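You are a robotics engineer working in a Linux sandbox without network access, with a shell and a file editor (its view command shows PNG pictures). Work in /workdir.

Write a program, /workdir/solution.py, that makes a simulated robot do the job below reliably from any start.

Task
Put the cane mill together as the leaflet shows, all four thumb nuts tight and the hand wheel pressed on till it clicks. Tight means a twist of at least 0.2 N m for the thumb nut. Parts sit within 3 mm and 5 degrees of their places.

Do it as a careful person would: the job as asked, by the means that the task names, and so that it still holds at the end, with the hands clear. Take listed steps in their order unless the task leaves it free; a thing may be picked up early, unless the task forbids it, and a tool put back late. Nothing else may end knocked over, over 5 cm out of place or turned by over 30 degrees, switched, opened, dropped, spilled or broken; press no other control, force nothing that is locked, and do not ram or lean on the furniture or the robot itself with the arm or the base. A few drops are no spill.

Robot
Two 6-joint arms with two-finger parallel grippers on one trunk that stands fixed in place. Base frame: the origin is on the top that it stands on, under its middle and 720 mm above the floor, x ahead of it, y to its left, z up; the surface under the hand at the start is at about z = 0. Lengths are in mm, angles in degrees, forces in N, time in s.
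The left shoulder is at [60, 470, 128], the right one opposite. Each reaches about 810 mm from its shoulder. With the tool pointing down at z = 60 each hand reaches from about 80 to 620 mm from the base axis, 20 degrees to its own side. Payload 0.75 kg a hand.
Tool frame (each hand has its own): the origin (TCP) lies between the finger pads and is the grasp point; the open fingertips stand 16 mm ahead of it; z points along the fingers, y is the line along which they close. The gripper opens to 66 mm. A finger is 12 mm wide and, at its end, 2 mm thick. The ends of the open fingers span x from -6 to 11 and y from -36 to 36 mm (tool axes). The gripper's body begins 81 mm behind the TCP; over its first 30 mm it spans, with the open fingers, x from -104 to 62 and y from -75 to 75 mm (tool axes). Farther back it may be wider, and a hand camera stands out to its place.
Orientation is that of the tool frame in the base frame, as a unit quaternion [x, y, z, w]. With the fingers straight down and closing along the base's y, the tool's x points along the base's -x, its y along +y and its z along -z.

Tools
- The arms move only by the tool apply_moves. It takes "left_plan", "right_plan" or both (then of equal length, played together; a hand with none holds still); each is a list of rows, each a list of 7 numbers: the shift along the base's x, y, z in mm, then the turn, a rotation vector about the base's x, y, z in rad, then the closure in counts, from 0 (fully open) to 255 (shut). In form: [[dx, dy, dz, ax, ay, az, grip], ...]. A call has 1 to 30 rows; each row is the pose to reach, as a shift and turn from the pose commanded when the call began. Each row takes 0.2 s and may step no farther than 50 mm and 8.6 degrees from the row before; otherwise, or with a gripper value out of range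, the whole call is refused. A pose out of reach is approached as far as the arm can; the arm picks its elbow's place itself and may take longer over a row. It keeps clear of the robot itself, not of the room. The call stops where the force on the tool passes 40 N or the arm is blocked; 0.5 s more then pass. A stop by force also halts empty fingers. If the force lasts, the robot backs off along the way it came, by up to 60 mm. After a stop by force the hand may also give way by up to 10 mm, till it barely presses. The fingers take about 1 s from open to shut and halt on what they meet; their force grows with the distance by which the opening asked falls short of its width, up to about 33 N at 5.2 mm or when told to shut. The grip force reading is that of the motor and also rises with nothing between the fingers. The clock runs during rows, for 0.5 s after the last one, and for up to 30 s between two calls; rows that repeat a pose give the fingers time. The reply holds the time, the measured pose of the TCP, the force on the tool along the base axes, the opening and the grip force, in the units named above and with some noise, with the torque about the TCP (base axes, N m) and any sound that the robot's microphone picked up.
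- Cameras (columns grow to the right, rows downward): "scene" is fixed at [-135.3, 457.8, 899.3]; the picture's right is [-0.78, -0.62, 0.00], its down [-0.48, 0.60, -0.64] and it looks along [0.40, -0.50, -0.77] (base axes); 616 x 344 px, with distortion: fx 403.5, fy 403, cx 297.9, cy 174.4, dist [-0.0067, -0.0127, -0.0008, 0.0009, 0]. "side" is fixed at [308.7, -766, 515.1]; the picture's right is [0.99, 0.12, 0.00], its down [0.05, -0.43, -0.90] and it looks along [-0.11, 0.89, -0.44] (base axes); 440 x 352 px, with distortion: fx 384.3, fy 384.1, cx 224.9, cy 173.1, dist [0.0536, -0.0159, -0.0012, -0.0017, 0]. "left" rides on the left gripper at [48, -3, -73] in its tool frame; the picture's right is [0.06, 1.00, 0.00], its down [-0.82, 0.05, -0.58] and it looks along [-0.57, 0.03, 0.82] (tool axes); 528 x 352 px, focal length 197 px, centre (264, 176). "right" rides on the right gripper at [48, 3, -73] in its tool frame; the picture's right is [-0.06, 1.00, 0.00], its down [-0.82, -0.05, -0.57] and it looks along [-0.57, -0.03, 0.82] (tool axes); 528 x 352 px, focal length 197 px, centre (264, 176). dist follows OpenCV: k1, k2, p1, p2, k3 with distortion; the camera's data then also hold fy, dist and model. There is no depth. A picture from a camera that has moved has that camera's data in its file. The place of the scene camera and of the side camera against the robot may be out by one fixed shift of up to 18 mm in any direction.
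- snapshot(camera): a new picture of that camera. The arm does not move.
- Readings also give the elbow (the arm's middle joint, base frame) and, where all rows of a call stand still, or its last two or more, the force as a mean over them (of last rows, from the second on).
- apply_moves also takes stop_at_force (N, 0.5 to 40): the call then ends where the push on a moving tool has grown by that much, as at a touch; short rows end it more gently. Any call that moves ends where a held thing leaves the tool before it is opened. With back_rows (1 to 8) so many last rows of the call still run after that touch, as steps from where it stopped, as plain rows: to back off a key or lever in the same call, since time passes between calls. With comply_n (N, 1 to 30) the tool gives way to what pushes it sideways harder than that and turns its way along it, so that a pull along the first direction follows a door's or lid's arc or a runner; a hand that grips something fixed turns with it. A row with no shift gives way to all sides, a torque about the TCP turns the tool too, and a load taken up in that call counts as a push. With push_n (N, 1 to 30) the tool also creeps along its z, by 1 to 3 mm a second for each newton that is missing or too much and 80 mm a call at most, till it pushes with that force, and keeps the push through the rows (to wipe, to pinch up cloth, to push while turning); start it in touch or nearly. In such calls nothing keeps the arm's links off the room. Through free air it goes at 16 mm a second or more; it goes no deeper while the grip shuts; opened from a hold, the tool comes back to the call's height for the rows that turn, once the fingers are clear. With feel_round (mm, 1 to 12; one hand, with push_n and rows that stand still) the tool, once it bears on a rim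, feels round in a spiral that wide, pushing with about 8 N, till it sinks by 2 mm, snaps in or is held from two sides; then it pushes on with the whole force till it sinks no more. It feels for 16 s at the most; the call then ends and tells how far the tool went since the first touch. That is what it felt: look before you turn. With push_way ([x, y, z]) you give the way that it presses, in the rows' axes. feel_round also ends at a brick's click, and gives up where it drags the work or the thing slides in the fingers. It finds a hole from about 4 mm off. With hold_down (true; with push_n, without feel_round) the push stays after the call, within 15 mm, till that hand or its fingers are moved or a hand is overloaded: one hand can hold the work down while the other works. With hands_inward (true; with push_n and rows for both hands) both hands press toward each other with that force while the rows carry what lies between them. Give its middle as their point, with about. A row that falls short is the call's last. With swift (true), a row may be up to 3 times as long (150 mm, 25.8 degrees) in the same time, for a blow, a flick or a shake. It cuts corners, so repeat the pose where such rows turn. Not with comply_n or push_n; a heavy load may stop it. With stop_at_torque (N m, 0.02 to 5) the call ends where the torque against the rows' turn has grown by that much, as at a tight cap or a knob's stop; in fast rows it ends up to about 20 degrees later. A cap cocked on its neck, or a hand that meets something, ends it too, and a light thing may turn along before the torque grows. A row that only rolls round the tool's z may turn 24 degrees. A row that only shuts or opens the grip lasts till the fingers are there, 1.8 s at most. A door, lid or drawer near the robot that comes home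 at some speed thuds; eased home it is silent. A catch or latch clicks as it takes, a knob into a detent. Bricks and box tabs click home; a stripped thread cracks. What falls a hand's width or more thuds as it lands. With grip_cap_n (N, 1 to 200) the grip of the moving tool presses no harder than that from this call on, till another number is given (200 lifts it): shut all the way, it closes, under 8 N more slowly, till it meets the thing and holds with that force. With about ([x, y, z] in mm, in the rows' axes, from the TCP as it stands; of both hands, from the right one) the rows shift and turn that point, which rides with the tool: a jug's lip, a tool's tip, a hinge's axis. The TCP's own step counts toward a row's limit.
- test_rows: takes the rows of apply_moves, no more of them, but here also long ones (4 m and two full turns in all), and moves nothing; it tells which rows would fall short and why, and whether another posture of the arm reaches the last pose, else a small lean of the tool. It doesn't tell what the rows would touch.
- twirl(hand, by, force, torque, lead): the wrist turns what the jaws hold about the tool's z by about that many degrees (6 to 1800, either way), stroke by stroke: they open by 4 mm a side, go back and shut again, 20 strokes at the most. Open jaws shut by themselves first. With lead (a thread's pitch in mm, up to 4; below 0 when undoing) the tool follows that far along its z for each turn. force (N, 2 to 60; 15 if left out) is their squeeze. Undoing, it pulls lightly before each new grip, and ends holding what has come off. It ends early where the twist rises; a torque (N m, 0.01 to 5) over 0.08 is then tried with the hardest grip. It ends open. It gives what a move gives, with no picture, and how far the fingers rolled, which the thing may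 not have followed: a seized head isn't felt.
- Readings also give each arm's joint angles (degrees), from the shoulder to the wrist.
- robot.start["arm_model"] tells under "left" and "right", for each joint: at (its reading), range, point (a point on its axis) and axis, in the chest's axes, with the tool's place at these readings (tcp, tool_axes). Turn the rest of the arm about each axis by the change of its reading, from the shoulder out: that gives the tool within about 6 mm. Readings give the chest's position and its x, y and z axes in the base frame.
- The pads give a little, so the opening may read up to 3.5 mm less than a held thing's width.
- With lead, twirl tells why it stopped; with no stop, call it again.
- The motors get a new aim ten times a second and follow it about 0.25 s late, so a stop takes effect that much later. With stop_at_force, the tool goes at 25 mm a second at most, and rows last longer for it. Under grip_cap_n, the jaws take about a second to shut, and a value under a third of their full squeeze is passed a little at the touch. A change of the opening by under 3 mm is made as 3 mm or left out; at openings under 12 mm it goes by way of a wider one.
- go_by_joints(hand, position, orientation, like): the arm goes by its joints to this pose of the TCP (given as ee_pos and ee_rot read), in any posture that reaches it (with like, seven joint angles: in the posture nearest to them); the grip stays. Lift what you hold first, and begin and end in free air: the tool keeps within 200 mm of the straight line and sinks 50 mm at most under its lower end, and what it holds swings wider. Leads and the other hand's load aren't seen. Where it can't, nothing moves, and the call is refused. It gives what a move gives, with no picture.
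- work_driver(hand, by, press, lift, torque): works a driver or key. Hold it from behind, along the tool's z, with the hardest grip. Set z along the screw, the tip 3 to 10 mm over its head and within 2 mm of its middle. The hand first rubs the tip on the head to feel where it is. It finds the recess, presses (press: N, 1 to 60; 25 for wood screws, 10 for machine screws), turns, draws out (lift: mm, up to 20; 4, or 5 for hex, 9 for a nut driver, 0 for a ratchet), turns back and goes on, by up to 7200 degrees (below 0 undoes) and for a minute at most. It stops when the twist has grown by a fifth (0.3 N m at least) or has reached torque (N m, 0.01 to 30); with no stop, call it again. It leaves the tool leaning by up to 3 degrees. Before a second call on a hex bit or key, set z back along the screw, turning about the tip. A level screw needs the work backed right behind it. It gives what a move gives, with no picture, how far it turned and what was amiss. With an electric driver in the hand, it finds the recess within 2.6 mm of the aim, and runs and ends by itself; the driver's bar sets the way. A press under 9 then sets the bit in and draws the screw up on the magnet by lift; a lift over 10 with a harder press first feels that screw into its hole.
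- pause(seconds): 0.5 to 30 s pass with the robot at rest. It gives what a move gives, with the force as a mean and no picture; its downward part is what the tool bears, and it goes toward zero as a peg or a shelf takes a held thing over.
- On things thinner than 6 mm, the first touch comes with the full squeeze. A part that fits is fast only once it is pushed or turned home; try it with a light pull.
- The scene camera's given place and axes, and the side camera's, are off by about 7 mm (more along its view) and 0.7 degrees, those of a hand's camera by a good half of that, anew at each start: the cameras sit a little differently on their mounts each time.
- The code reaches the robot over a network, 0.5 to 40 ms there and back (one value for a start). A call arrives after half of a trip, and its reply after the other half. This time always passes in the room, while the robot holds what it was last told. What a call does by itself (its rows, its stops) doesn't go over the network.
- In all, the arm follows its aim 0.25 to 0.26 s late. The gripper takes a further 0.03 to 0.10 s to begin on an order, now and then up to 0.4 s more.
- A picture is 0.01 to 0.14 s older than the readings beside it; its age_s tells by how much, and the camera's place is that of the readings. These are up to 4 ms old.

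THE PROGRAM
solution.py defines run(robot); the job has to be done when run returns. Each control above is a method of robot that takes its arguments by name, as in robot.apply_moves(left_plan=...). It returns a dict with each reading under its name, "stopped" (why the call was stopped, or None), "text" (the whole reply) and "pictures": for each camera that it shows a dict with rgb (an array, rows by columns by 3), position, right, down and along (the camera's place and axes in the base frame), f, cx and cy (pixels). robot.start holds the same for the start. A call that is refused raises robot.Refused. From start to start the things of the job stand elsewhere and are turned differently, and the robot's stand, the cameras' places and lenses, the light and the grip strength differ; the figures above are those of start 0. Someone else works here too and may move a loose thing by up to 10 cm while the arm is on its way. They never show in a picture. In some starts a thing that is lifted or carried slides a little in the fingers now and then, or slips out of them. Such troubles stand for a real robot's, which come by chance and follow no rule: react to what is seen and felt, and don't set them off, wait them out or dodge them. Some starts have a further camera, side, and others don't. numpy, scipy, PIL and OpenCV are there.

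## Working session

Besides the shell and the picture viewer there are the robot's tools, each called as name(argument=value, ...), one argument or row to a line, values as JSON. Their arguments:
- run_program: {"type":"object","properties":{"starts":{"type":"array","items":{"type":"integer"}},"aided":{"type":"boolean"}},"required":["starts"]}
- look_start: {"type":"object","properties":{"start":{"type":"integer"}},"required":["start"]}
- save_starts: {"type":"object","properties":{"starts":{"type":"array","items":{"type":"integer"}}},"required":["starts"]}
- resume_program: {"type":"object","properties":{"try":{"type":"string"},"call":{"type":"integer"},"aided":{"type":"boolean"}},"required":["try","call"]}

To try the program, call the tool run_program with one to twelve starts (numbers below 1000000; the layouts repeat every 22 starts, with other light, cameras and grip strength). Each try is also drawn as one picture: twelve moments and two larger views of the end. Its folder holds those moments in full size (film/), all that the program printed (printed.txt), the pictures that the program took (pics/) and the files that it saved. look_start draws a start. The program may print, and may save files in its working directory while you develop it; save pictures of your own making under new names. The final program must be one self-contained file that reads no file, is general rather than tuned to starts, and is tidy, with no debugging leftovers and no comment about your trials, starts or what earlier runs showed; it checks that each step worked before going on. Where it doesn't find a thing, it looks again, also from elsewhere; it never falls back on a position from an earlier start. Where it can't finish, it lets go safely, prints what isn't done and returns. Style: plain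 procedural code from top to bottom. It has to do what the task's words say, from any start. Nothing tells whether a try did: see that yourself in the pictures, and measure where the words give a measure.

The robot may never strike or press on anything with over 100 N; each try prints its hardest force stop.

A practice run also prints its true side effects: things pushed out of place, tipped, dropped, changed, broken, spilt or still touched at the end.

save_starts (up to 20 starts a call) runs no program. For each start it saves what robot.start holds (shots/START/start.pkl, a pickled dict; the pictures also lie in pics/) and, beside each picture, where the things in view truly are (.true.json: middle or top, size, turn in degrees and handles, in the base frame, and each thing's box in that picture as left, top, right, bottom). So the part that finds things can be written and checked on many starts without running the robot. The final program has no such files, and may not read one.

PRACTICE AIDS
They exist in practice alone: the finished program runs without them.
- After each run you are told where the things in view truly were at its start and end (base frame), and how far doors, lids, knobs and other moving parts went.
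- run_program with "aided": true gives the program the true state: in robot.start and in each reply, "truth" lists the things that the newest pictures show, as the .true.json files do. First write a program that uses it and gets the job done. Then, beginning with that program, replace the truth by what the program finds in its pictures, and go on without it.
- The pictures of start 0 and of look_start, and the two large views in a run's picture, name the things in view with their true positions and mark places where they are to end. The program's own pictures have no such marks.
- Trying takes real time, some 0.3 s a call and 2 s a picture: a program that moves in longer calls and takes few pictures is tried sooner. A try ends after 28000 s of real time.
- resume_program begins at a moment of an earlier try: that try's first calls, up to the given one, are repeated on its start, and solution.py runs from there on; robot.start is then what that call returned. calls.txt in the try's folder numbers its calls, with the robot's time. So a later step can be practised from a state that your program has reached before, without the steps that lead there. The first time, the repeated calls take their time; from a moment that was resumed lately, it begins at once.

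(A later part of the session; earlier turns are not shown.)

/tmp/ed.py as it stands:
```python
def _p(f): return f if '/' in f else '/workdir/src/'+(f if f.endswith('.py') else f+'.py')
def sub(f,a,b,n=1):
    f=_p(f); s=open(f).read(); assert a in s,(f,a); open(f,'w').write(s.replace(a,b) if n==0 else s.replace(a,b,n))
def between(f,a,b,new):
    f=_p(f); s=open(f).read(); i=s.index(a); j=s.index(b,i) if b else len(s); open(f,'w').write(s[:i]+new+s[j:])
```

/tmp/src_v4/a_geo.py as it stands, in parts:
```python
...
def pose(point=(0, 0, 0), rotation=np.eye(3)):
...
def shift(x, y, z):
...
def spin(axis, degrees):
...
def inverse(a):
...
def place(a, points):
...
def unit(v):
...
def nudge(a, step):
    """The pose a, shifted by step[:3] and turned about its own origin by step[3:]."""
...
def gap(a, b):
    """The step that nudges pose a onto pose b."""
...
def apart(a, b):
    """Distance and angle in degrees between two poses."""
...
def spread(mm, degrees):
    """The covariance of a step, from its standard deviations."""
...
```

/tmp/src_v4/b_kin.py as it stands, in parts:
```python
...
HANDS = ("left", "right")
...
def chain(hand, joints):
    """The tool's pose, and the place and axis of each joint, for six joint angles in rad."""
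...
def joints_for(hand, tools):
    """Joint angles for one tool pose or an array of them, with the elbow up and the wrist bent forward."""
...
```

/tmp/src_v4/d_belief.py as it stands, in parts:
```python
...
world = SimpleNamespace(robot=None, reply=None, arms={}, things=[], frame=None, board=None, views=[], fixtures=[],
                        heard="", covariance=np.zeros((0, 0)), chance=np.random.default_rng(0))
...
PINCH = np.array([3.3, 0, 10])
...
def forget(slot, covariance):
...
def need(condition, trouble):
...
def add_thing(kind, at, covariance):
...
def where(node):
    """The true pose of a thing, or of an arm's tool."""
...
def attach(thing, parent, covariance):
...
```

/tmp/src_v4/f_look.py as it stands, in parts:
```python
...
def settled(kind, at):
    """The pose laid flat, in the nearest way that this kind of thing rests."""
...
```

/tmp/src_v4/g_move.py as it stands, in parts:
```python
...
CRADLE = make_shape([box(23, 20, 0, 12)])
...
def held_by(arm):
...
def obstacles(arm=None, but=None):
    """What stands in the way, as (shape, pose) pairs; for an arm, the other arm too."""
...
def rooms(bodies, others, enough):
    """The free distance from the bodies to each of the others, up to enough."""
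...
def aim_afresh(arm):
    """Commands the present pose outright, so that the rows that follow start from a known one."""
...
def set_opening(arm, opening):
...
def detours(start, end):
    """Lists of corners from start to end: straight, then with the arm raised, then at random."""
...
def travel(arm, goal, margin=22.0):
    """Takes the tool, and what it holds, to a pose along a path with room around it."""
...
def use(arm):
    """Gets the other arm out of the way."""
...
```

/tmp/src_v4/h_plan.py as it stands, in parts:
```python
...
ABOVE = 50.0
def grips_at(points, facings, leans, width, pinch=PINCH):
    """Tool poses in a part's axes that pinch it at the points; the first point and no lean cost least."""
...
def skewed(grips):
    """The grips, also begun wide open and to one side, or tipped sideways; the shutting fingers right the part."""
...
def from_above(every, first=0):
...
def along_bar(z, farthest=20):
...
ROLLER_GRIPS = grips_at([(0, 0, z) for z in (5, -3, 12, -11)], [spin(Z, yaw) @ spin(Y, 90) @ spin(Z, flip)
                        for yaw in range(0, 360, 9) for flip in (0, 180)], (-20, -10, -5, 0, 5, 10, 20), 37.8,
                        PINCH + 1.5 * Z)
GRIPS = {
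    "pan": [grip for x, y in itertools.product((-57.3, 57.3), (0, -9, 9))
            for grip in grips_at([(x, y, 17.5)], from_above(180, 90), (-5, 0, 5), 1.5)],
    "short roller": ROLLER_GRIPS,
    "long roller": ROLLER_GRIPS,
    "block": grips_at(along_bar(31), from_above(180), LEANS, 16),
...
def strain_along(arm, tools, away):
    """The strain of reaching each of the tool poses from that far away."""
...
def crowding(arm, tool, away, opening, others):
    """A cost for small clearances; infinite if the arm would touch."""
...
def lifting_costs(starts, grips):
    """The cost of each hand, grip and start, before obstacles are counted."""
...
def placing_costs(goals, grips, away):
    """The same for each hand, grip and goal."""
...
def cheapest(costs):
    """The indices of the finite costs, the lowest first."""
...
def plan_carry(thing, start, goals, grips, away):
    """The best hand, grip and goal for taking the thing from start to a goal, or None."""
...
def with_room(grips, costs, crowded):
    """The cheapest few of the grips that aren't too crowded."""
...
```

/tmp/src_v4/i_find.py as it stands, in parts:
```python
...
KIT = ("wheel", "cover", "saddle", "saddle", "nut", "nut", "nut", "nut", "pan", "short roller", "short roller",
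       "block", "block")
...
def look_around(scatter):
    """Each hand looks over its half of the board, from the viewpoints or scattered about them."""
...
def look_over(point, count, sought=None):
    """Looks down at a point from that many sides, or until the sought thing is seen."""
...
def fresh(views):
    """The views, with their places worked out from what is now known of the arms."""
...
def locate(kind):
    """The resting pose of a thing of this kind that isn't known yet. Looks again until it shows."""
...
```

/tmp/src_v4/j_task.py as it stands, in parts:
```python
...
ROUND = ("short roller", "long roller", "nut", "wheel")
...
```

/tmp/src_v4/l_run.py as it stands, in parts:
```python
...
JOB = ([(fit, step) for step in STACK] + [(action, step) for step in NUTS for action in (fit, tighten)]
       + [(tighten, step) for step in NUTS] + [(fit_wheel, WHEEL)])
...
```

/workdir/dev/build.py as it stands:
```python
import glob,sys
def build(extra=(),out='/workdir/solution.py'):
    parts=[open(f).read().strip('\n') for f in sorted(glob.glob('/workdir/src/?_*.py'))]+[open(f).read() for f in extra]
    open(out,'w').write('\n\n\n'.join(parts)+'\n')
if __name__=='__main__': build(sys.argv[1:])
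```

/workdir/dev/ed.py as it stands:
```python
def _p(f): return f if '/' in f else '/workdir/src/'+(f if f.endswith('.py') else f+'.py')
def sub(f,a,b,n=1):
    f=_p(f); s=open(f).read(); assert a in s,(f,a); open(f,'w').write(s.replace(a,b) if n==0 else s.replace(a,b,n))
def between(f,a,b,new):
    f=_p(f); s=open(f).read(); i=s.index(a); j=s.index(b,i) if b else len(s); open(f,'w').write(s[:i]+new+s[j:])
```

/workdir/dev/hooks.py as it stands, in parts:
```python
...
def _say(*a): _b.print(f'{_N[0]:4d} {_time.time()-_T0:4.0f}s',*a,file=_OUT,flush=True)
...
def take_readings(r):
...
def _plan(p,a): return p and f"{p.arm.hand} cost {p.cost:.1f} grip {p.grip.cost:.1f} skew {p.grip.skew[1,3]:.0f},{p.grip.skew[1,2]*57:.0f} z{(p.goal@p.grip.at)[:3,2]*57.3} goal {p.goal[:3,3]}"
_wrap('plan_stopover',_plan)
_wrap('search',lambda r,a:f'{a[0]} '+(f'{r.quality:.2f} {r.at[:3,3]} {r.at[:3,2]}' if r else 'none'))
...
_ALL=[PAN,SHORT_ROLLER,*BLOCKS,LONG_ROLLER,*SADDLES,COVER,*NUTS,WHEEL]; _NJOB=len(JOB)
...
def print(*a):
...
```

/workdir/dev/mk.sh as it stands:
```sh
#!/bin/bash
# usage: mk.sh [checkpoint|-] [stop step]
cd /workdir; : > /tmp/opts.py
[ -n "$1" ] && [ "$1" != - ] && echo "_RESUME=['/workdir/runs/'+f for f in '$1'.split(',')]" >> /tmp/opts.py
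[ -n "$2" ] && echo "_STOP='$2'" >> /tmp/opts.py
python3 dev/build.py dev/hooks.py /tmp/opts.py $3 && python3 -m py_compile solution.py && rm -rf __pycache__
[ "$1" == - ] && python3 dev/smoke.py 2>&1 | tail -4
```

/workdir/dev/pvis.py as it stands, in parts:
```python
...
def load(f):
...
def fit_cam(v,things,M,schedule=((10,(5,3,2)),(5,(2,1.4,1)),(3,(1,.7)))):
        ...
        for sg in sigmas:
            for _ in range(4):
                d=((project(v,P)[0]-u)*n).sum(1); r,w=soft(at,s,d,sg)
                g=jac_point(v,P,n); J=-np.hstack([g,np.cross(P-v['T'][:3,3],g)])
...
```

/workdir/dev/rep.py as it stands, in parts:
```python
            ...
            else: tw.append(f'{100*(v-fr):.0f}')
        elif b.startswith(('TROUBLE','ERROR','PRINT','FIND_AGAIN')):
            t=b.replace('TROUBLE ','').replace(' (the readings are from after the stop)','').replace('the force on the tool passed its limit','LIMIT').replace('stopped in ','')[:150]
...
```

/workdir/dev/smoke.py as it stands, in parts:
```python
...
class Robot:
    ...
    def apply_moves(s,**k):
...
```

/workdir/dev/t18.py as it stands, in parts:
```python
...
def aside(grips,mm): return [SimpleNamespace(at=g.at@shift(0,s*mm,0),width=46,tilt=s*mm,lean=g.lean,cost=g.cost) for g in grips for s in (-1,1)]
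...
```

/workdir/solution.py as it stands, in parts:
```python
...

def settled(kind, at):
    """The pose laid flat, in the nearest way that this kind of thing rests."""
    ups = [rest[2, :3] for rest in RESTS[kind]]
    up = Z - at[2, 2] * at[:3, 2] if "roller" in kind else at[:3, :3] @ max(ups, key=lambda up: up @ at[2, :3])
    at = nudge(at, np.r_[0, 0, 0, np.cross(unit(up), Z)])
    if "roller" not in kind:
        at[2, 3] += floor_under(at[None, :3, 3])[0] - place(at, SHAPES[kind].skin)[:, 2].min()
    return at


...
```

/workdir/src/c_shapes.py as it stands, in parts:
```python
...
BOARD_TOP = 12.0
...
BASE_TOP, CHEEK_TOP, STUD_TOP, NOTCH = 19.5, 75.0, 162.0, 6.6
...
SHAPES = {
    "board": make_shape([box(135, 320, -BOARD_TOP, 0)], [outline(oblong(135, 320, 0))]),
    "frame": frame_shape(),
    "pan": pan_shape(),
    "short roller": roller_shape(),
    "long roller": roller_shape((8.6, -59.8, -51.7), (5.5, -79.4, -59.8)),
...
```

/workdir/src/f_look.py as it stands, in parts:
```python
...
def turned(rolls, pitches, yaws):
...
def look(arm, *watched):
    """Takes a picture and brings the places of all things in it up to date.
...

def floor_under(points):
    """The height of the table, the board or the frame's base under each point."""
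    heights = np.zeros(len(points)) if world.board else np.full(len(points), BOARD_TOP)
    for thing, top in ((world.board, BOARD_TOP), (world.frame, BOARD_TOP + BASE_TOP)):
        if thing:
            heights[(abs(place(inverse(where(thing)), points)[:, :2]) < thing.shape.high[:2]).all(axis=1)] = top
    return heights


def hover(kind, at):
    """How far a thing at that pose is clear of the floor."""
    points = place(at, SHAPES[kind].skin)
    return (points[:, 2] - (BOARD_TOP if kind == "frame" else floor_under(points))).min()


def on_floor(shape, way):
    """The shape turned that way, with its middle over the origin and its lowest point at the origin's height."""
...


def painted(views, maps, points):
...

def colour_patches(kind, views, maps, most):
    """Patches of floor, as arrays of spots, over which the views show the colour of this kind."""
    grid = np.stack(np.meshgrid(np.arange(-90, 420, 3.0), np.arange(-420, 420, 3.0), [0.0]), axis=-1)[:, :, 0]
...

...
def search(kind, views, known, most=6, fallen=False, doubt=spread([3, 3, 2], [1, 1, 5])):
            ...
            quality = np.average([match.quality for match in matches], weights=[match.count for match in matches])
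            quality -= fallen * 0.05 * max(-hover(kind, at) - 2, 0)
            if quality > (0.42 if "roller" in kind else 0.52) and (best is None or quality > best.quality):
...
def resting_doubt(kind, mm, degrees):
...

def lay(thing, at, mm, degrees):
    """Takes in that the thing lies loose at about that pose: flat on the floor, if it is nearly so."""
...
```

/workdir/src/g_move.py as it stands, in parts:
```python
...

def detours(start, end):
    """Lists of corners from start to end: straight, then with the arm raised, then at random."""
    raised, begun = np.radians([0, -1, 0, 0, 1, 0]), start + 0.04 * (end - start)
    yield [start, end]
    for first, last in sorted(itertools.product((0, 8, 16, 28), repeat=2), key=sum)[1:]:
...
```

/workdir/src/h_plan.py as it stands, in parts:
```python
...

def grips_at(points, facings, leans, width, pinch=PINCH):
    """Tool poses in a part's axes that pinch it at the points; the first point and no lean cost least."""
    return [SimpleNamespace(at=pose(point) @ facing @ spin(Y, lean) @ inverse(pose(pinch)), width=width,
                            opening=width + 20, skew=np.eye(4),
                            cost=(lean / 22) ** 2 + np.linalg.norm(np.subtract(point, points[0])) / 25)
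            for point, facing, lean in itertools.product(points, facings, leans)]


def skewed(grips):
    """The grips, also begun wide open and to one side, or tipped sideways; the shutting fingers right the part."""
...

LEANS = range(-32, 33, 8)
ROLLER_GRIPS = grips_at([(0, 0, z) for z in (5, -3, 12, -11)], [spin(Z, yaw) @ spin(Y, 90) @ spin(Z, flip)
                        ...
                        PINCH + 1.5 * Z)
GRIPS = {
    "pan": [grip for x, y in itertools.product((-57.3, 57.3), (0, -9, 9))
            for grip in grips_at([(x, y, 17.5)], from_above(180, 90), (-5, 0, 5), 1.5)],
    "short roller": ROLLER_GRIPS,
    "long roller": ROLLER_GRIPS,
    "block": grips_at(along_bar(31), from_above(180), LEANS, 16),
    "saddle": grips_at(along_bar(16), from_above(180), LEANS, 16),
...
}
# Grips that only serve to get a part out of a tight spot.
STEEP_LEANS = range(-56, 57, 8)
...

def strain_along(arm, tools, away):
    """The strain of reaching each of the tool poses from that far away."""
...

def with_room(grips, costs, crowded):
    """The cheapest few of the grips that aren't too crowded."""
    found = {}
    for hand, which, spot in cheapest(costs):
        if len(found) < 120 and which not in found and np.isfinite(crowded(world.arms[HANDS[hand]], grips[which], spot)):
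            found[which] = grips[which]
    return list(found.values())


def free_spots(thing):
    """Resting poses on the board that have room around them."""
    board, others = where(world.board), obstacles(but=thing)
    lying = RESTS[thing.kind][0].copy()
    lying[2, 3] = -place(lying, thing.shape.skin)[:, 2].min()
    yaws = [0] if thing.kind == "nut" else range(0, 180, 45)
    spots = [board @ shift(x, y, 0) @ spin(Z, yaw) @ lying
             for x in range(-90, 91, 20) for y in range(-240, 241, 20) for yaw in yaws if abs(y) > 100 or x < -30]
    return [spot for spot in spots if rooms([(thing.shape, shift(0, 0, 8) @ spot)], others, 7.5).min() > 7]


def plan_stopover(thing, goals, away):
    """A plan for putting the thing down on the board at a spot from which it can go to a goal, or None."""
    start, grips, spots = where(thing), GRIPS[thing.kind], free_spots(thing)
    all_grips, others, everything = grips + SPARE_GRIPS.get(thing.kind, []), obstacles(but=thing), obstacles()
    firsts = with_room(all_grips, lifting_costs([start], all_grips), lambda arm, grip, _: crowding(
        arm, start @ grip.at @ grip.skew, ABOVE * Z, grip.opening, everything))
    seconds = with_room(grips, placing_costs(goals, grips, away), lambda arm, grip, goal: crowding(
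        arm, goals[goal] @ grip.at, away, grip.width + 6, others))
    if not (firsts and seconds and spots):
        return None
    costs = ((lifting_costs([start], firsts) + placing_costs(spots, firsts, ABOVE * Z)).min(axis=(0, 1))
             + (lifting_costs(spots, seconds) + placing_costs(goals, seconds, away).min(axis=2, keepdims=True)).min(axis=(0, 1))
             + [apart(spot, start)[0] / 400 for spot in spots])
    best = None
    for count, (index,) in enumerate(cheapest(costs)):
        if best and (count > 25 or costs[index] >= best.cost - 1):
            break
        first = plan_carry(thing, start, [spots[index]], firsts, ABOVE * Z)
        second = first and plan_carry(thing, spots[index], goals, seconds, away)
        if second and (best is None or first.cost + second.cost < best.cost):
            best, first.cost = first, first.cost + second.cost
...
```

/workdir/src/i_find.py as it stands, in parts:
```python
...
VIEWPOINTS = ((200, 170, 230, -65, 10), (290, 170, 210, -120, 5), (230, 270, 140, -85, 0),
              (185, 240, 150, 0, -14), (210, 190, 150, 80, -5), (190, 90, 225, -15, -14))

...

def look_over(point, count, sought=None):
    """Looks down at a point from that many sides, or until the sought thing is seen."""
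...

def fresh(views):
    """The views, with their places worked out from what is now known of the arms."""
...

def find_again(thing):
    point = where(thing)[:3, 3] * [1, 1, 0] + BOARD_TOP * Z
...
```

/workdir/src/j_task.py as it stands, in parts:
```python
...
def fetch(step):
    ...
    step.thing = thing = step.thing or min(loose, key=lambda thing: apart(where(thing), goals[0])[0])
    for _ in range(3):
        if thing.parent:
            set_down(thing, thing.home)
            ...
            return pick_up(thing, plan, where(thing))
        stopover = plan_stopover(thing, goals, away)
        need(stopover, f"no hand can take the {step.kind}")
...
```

```bash
cd /workdir/dev; python3 - <<'E'
from ed import *
between('f_look','def floor_under','def on_floor','''def floor_under(points):
    """The height of the table, the board or the frame's base under each point."""
    heights, tops = np.full(len(points), 0.0 if world.board else BOARD_TOP), {"board": 0, "frame": BASE_TOP}
    for thing in [thing for thing in world.things if thing.kind in tops]:
        within = (abs(place(inverse(where(thing)), points)[:, :2]) < thing.shape.high[:2]).all(axis=1)
        heights = np.maximum(heights, within * (BOARD_TOP + tops[thing.kind]))
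    return heights


def hover(shape, at):
    """How far a shape at that pose is clear of the floor under its middle."""
    return place(at, shape.skin)[:, 2].min() - floor_under(place(at, [shape.middle]))[0]


''')
sub('f_look','-hover(kind, at)','-hover(shape, at)')
between('f_look','def lay(',None,'''def settled(kind, at):
    """The pose laid flat on the floor, on the side that is most nearly down. A roller stays as it is."""
    if "roller" in kind:
        return at
    up = at[2, :3] * [1, 1, 0] if kind in ROUND and abs(at[2, 2]) < 0.6 else at[2, :3] * (abs(at[2, :3]) > 0.57)
    at = nudge(at, np.r_[0, 0, 0, np.cross(at[:3, :3] @ unit(up), Z)])
    return shift(0, 0, -hover(SHAPES[kind], at)) @ at
''')
# ---- finding
sub('i_find','(190, 90, 225, -15, -14))','(190, 90, 225, -15, -14), (200, 190, 190, -165, 0))')
between('i_find','def look_over','def fresh','''def look_over(point, count, *sought):
    """Looks down at a point from that many sides, or until the sought things are seen."""
    tools = np.array([grip.at for height in (130, 180, 230)
                      for grip in grips_at([point], from_above(30), range(-45, 46, 15), 66, (0, 0, height))])
    arms, others = list(world.arms.values()), obstacles()
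    costs = np.array([strain_along(arm, tools, 10 * Z) for arm in arms]) + np.linalg.norm(tools[:, :3, 3] - point, axis=1) / 50
    while count and np.isfinite(costs.min()):
        hand, index = np.unravel_index(costs.argmin(), costs.shape)
        costs[hand, index] = np.inf
        if crowding(arms[hand], tools[index], 10 * Z, 66, others) == 0:
            use(arms[hand])
            travel(arms[hand], tools[index])
            set_opening(arms[hand], 66)
            look(arms[hand], *(thing for thing in world.things if thing.parent is None))
            costs += 3 * np.maximum(tools[:, :3, 0] @ tools[index, :3, 0], 0) + 2 * (np.arange(2) != hand)[:, None]
            count = 0 if sought and all(thing.seen for thing in sought) else count - 1


''')
between('i_find','def find_again',None,'''def search_anyhow(kind):
    """As search, in all recent views and for a thing that may have fallen; others may have been knocked aside."""
    views, known = fresh(world.views), [thing for thing in world.things if thing.parent or thing.seen is not False]
    found = search(kind, views, known, 12)
    if found and found.quality > 0.8:
        return found
    return max(found, search(kind, views, known, 8, fallen=True), key=lambda found: found.quality if found else 0)


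def seek(kind, point):
    """The pose of a thing that isn't known, seen from close by. Begins at the point, and looks farther if need be."""
    for scatter in (0, 0.5, 1, 1):
        world.views = []
        look_over(point * [1, 1, 0] + BOARD_TOP * Z, 3)
        found = search_anyhow(kind)
        if found and np.linalg.norm((found.at[:3, 3] - point)[:2]) < 80:
            return found.at
        if not found:
            look_around(scatter)
            found = search_anyhow(kind)
        point = found.at[:3, 3] if found else point
    raise RuntimeError(f"the {kind} is nowhere to be seen")


def find_again(thing):
    """Finds a thing that has slipped or been moved, however it lies."""
    things = world.things
    world.things = [other for other in things if other is not thing and other.parent is not thing]
    try:
        at = seek(thing.kind, where(thing)[:3, 3])
        flat = settled(thing.kind, at)
    finally:
        world.things = things
    rests = "roller" not in thing.kind and (np.array(apart(at, flat)) < [5, 35 / np.sqrt(thing.shape.radius)]).all()
    thing.parent, thing.local, thing.lost = None, flat if rests else at, False
    forget(thing.slot, resting_doubt(thing.kind, 3, 3) if rests else spread(3, 3))
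    tell_rollers_apart(0.25)


def tell_rollers_apart(margin):
    """Of two loose rollers, the long one is the one with more steel beyond its short end."""
    rollers = {thing.kind: thing for thing in world.things if "roller" in thing.kind and thing.parent is None}
    steel, stub = [view.colours["steel"] for view in world.views], np.outer(range(-76, -55, 2), Z)
    shown = {kind: painted(world.views, steel, place(where(roller), stub)).mean() for kind, roller in rollers.items()}
    if len(rollers) == 2 and shown["short roller"] > shown["long roller"] + margin:
        short, long = rollers["short roller"], rollers["long roller"]
        short.local, short.slot, long.local, long.slot = long.local, long.slot, short.local, short.slot


def survey():
    """Finds the frame and the parts that aren't known yet."""
    for scatter in (0, 1, 1):
        if world.frame is None:
            look_around(scatter)
    need(world.frame, "the frame is nowhere to be seen")
    for kind in KIT[len(world.things) - 2:]:
        add_thing(kind, locate(kind), resting_doubt(kind, 2, 2))
    rollers = [thing for thing in world.things if thing.kind == "short roller"]
    rollers[0].kind, rollers[0].shape = "long roller", SHAPES["long roller"]
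    tell_rollers_apart(0)
    for roller in rollers:
        world.fixtures.append((CRADLE, pose([*where(roller)[:2, 3], BOARD_TOP], where(world.board)[:3, :3])))
''')
# ---- planning
between('h_plan','def grips_at','def skewed','''def grips_at(points, facings, leans, width, pinch=PINCH):
    """Tool poses in a part's axes that pinch it at the points; the first point and no lean cost least."""
    return [SimpleNamespace(at=pose(point) @ facing @ spin(Y, lean) @ inverse(pose(pinch)), width=width,
                            opening=width + 20, skew=np.eye(4),
                            cost=min(lean / 22, 2, key=abs) ** 2 + np.linalg.norm(np.subtract(point, points[0])) / 25)
            for point, facing, lean in itertools.product(points, facings, leans)]


''')
between('h_plan','LEANS = range(-32','GRIPS = {\n','''def across_bar(height):
    """Grips on a bar's top and bottom faces, between its notch and its holes."""
    points = [(x, y, height / 2) for x in (15, -15) for y in (3.5, -3.5)]
    return grips_at(points, [spin(X, 90), spin(X, -90)], ALL_ROUND, height)


def round_roller(leans):
    facings = [spin(Z, yaw) @ spin(Y, 90) @ spin(Z, flip) for yaw in range(0, 360, 9) for flip in (0, 180)]
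    return grips_at([(0, 0, z) for z in (5, -3, 12, -11)], facings, leans, 37.8, PINCH + 1.5 * Z)


LEANS, STEEP_LEANS, ALL_ROUND = range(-32, 33, 8), range(-56, 57, 8), range(-176, 180, 8)
''')
sub('h_plan','''    "short roller": ROLLER_GRIPS,
    "long roller": ROLLER_GRIPS,
''','''    "short roller": round_roller((-20, -10, -5, 0, 5, 10, 20)),
''')
between('h_plan','# Grips that only serve','def strain_along','''# Grips that only serve to get a part out of a tight spot, or to right it.
SPARE_GRIPS = {
    "pan": [grip for x, y in itertools.product((0, -20, 20, -40, 40), (-28.7, 28.7))
            for grip in grips_at([(x, y, 17.5)], from_above(180), (-30, -15, 0, 15, 30), 1.5)],
    "short roller": round_roller((-54, -42, -30, 30, 42, 54)),
    "block": grips_at(along_bar(31, 30) + along_bar(11, 30), from_above(180), ALL_ROUND, 16) + across_bar(42.3),
    "saddle": skewed(grips_at(along_bar(16, 30), from_above(180), STEEP_LEANS, 16))
    + grips_at(along_bar(10, 30), from_above(180), ALL_ROUND, 16) + across_bar(24),
    "cover": skewed(grips_at([(0, 0, 12.5)], from_above(30), STEEP_LEANS, 16.7)),
    "nut": skewed(grips_at([(0, 0, 13)], from_above(12), STEEP_LEANS, 25.7))
    + grips_at([(0, 0, 9)], from_above(12), ALL_ROUND, 25.7, PINCH + 2.5 * Z),
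    "wheel": grips_at([(0, 0, 19)], from_above(18), STEEP_LEANS, 27.8),
}
GRIPS["long roller"], SPARE_GRIPS["long roller"] = GRIPS["short roller"], SPARE_GRIPS["short roller"]
# The ways in which a part that has fallen over can be stood on the way to righting it.
ON_END = {kind: turned([0], (90, -90), range(0, 360, 30)) for kind in ("block", "saddle")}
ON_END["nut"] = [way @ spin(Z, angle) for way in turned([90], [0], range(0, 360, 30)) for angle in range(0, 360, 36)]


''')
between('h_plan','def with_room',None,'''def with_room(grips, costs, crowded):
    """The cheapest few of the grips that aren't too crowded."""
    found = {}
    for hand, which, spot in itertools.islice(cheapest(costs), 6000):
        if len(found) < 120 and which not in found and np.isfinite(crowded(world.arms[HANDS[hand]], grips[which], spot)):
            found[which] = grips[which]
    return list(found.values())


def downward(grips, *pose_lists):
    """The grips in which the fingers point fairly well down at some pose of each list."""
    ups = [np.array(poses)[:, 2, :3] for poses in pose_lists]
    return [grip for grip in grips if all((up @ grip.at[:3, 2]).min() < -0.5 for up in ups)]


def free_spots(thing, ways, most):
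    """Poses on the board, turned in one of these ways, that have room around them."""
    board, others, ways = where(world.board), obstacles(but=thing), [on_floor(thing.shape, way) for way in ways]
    spots = [board @ shift(x, y, 0) for x in range(-90, 91, 20) for y in range(-240, 241, 20) if abs(y) > 100 or x < -30]
    spots = world.chance.permutation([spot @ way for spot in spots for way in ways])
    return list(itertools.islice((spot for spot in spots
                                  if rooms([(thing.shape, shift(0, 0, 8) @ spot)], others, 7.5).min() > 7), most))


def plan_stopover(thing, spots, goals, grips, away):
    """A plan for putting the thing down at a spot from which one of the grips can take it to a goal, or None."""
    start, others, everything = where(thing), obstacles(but=thing), obstacles()
    firsts = spots and downward(GRIPS[thing.kind] + SPARE_GRIPS[thing.kind], [start], spots)
    firsts = firsts and with_room(firsts, lifting_costs([start], firsts), lambda arm, grip, _: crowding(
        arm, start @ grip.at @ grip.skew, ABOVE * Z, grip.opening, everything))
    seconds = firsts and with_room(grips, placing_costs(goals, grips, away), lambda arm, grip, goal: crowding(
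        arm, goals[goal] @ grip.at, away, grip.width + 6, others))
    if not seconds:
        return None
    costs = ((lifting_costs([start], firsts) + placing_costs(spots, firsts, ABOVE * Z)).min(axis=(0, 1))
             + (lifting_costs(spots, seconds) + placing_costs(goals, seconds, away).min(axis=2, keepdims=True)).min(axis=(0, 1))
             + [apart(spot, start)[0] / 400 for spot in spots])
    best = None
    for count, (index,) in enumerate(cheapest(costs)):
        if best and (count > 25 or costs[index] >= best.cost - 1):
            break
        first = plan_carry(thing, start, [spots[index]], firsts, ABOVE * Z)
        second = first and plan_carry(thing, spots[index], goals, seconds, away)
        if second and (best is None or first.cost + second.cost < best.cost):
            best, first.cost = first, first.cost + second.cost
    return best


def plan_shifting(thing, goals, away):
    """A plan for putting the thing down upright at a better spot; failing that, on end, to be righted from there."""
    spots = free_spots(thing, [spin(Z, yaw) @ LAID[thing.kind][0] for yaw in range(0, 360, 45)], 500)
    plan = plan_stopover(thing, spots, goals, GRIPS[thing.kind], away)
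    if plan is None and spots and thing.kind in ON_END:
        grips = downward(SPARE_GRIPS[thing.kind], ON_END[thing.kind], spots)
        plan = plan_stopover(thing, free_spots(thing, ON_END[thing.kind], 500), spots[:60], grips, ABOVE * Z)
    return plan
''')
sub('j_task','stopover = plan_stopover(thing, goals, away)','stopover = plan_shifting(thing, goals, away)')
sub('j_task','''    for _ in range(3):
        if thing.parent:''','''    for _ in range(4):
        if thing.parent:''')
# ---- straight paths
sub('g_move','''def detours(start, end):
    """Lists of corners from start to end: straight, then with the arm raised, then at random."""
    raised, begun = np.radians([0, -1, 0, 0, 1, 0]), start + 0.04 * (end - start)
''','''def detours(hand, start, end):
    """Lists of corners from start to end: straight for the tool, for the joints, with the arm raised, then at random."""
    raised, begun = np.radians([0, -1, 0, 0, 1, 0]), start + 0.04 * (end - start)
    tool, goal = chain(hand, start)[0], chain(hand, end)[0]
    straight = joints_for(hand, np.array([nudge(tool, share * gap(tool, goal)) for share in np.linspace(0, 1, 11)]))
    if abs(np.diff(straight, axis=0)).max() < 0.45:
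        yield list(straight)
''')
sub('g_move','detours(start, end):\n        if any','detours(arm.hand, start, end):\n        if any')
E
cat t19.py
```

```text
# full planner on displaced parts
from lib import *
rng=np.random.default_rng(int(sys.argv[1])); K=int(sys.argv[2]); GAP=14
def plan(step,thing):
    frame=where(world.frame); goals=[frame@pose(step.drop*step.out)@s for s in step.seats]; away=(step.entry+15-step.drop)*way_out(step); t0=time.time(); keep=thing.local
    p=plan_carry(thing,where(thing),goals,GRIPS[step.kind],away); tag=''
    if p is None:
        s=plan_stopover(thing,goals,away); tag='S'
        if s: tag+=('a' if s.grip.opening==66 else ''); thing.local=s.goal; p=plan_carry(thing,where(thing),goals,GRIPS[step.kind],away); tag+=f'{s.cost:.0f}>'
    thing.local=keep; dt=time.time()-t0
    return tag+(f'{p.cost:.0f}' if p else f'NONE{on_frame(thing)[:2,3].round()}')+(f'[{dt:.0f}s]' if dt>8 else '')
for f in sys.argv[3:]:
    vars(world).update(pickle.load(open(sorted(glob.glob(f'/workdir/runs/{f}/cp*.pkl'),key=lambda n:int(n.split('cp')[-1][:-4]))[0],'rb'))[0])
    for t in world.things: t.shape=SHAPES[t.kind]
    for step in (PAN,SHORT_ROLLER,*BLOCKS,LONG_ROLLER,*SADDLES,COVER,*NUTS,WHEEL):
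        frame=where(world.frame)
        thing=step.thing=min((t for t in world.things if t.kind==step.kind and not t.parent),key=lambda t:apart(where(t),frame@step.seat)[0])
        home=thing.local; out=[plan(step,thing),'|']
        for k in range(0 if 'roller' in step.kind else K):
            for _ in range(200):
                a=rng.uniform(0,6.283); d=rng.uniform(30,100); thing.local=shift(d*np.cos(a),d*np.sin(a),0)@home
                P=place(inverse(where(world.board))@thing.local,thing.shape.skin)
                if (abs(P[:,:2])<[133,318]).all() and rooms([(thing.shape,shift(0,0,16)@thing.local)],obstacles(but=thing),15).min()>=14 and rooms([(thing.shape,thing.local)],[(world.frame.shape,frame)],GAP+1).min()>GAP: break
            else: continue
            out.append(plan(step,thing))
        print(f[-2:],step.kind,*out,flush=True)
        thing.parent=world.frame; thing.local=step.seat if step.kind!='nut' else shift(*step.seat[:2,3],COVER_TOP)
```

```bash
cd /workdir/dev; python3 - <<'E'
from ed import *
sub('i_find','''    tell_rollers_apart(0.25)
''','''    if thing.kind == "short roller":
        tell_rollers_apart(0.25)
''')
between('i_find','    found = search(kind, views, known, 12)','def seek','''    laid = search(kind, views, known, 12)
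    fallen = None if laid and laid.quality > 0.78 else search(kind, views, known, 10, fallen=True)
    return fallen if not laid or fallen and fallen.quality > laid.quality + 0.03 else laid


''')
sub('f_look','colour_patches(kind, views, maps, most):\n        middle','colour_patches(kind, views, maps, most)[:5 if len(lifts) > 1 else most]:\n        middle')
E
cat > t25.py <<'E'
# planner on fallen parts
from lib import *
rng=np.random.default_rng(int(sys.argv[1])); K=int(sys.argv[2])
def plan(step,thing):
    frame=where(world.frame); goals=[frame@pose(step.drop*step.out)@s for s in step.seats]; away=(step.entry+15-step.drop)*way_out(step); t0=time.time(); tag=f'{where(thing)[:2,3].round().astype(int)}'
    for _ in range(4):
        p=plan_carry(thing,where(thing),goals,GRIPS[step.kind],away)
        if p: break
        s=plan_shifting(thing,goals,away)
        if not s: break
        tilt=lambda T:np.degrees(np.arccos(-(T@s.grip.at)[2,2]))
        tag+=f"{'E' if abs(s.goal[2,2])<.5 and 'roller' not in step.kind else 'S'}{s.cost:.0f}({tilt(where(thing)):.0f},{tilt(s.goal):.0f})>"; thing.local=s.goal
    return tag+(f'{p.cost:.0f}' if p else 'NONE')+f' {time.time()-t0:.0f}s;'
WAYS={'nut':[(180,0),(90,0),(45,0)],'block':[(90,0),(60,10)],'saddle':[(90,0),(180,0),(40,0)],'wheel':[(6,0)],'cover':[(10,5)],'pan':[(15,0)],'short roller':[(-93,0)],'long roller':[(-93,0)]}
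f=sys.argv[3]
vars(world).update(pickle.load(open(sorted(glob.glob(f'/workdir/runs/{f}/cp*.pkl'),key=lambda n:int(n.split('cp')[-1][:-4]))[0],'rb'))[0])
for t in world.things: t.shape=SHAPES[t.kind]
for step in (PAN,SHORT_ROLLER,*BLOCKS,LONG_ROLLER,*SADDLES,COVER,*NUTS,WHEEL):
    frame=where(world.frame)
    thing=step.thing=min((t for t in world.things if t.kind==step.kind and not t.parent),key=lambda t:apart(where(t),frame@step.seat)[0])
    home=thing.local
    if step in (BLOCKS[0],SADDLES[0],NUTS[1],SHORT_ROLLER,WHEEL,COVER,PAN):
      for r,pi in WAYS[step.kind]:
        out=[]
        for k in range(K):
            for _ in range(500):
                p=home[:3,3]+rng.uniform(0,.7)*(frame[:3,3]-home[:3,3])+rng.normal(0,45,3); p[2]=floor_under(p[None])[0]
                thing.local=pose(p)@on_floor(thing.shape,turned([r],[pi],[rng.uniform(0,360)])[0])
                if rooms([(thing.shape,shift(0,0,4)@thing.local)],obstacles(but=thing),4).min()>=3.5: break
            out.append(plan(step,thing))
        print(step.kind,r,*out,flush=True)
    thing.parent=world.frame; thing.local=step.seat if step.kind!='nut' else shift(*step.seat[:2,3],COVER_TOP)
E
(timeout 560 python3 t25.py 1 2 042_start24 > /tmp/a1.txt 2>&1 &) ; timeout 560 python3 t25.py 2 2 042_start25 > /tmp/a2.txt 2>&1; cat /tmp/a1.txt /tmp/a2.txt
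```

```text
pan 15 [302 184]4 0s; [300 172]6 0s;
short roller -93 [256 165]1 1s; [228 206]5 1s;
block 90 [295 156]E25(40,50)>S10(58,32)>2 34s; [310 263]E19(32,58)>S10(58,32)>2 27s;
block 60 [347 233]NONE 2s; [308 205]E28(51,58)>S10(58,32)>2 22s;
saddle 90 [ 271 -130]NONE 5s; [174 -49]NONE 3s;
saddle 180 [265 -85]NONE 2s; [ 206 -127]E42(44,46)>S21(34,56)>9 66s;
saddle 40 [ 228 -197]NONE 3s; [ 286 -116]NONE 8s;
cover 10 [ 246 -161]4 0s; [ 276 -148]4 0s;
nut 180 [115  38]E49(52,38)>13 10s; [122  74]NONE 21s;
nut 90 [ 27 -64]NONE 2s; [91 27]E27(31,31)>16 7s;
nut 45 [109  13]S19(45,0)>3 23s; [153  12]S36(13,40)>3 33s;
wheel 6 [ 103 -208]4 0s; [ 160 -125]3 1s;
pan 15 [262 161]3 0s; [260 195]S4(15,0)>3 10s;
short roller -93 [153 119]2 1s; [118 129]4 1s;
block 90 [289 154]E26(36,54)>S14(50,40)>1 17s; [283 131]NONE 3s;
block 60 [324 171]E22(46,42)>S14(50,40)>1 29s; [273 217]E31(35,58)>S13(34,56)>1 40s;
saddle 90 [ 267 -163]E40(36,54)>S32(58,32)>6 55s; [ 299 -146]E30(56,34)>15 6s;
saddle 180 [ 306 -174]E30(44,46)>11 16s; [ 304 -134]E29(44,46)>S24(58,32)>4 70s;
saddle 40 [ 314 -116]S26(43,16)>8 10s; [ 306 -141]S24(41,8)>8 22s;
cover 10 [ 281 -193]3 0s; [ 271 -195]3 0s;
nut 180 [134 -10]E56(44,46)>S27(58,32)>3 14s; [136 -46]E40(36,54)>14 8s;
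nut 90 [110 -27]NONE 23s; [132 -46]NONE 7s;
nut 45 [154 -53]NONE 32s; [125   6]S18(18,56)>3 12s;
wheel 6 [ 275 -183]3 0s; [ 121 -244]3 0s;
```

```bash
cd /workdir; cat > dev/drop.py <<'E'
_follow=follow; _rng=np.random.default_rng(); _travel=travel; _DROP=[None]
_TODROP=[_ALL[i] for i in _rng.choice(13,4,replace=False,p=np.array([1,1,1.5,1.5,1,1.5,1.5,1,1.5,1.5,1,1,1])/16)]
def travel(arm,goal,*a):
    s=next((s for s in _TODROP if s.thing and s.thing.parent is arm),None)
    if s: _TODROP[:]=[t for t in _TODROP if t is not s]; _DROP[0]=_rng.uniform(0.3,0.75)
    return _travel(arm,goal,*a)
def follow(arm,path,*a,**k):
    if _DROP[0] and held_by(arm):
        n=max(2,int(len(path)*_DROP[0])); _DROP[0]=None; t=held_by(arm)[0]
        if n>27: _follow(arm,path[:n-20]); path=path[n-21:]; n=21
        aims=[chain(arm.hand,j)[0] for j in path[:n+2]]
        g=int(np.clip((66-arm.opening-8)/0.257,0,255))
        rows=[[*gap(aims[0],b),255 if i<n-2 else g] for i,b in enumerate(aims[1:])]
        _cur[0]=('apply_moves',{}); take_readings(world.robot.apply_moves(**{arm.hand+'_plan':rows})); _say('TROUBLE DROPPED',t.kind,where(t)[:3,3].round())
        attach(t,None,spread(10,10)); t.lost=True; arm.grip=g; aim_afresh(arm)
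        raise RuntimeError('')
    return _follow(arm,path,*a,**k)
JOB[:]=[j for j in JOB if j[0] is not tighten]; _NJOB=len(JOB)
E
sed -i "s/_wrap('plan_stopover',_plan)/_wrap('plan_shifting',_plan)/" dev/hooks.py
sed -i "s/'TROUBLE','ERROR','PRINT','FIND_AGAIN'/'TROUBLE','ERROR','PRINT','FIND_AGAIN','PLAN_SHIFT'/" dev/rep.py
dev/mk.sh - "" dev/drop.py
```

```text
undefined: set()
smoke ok []
```

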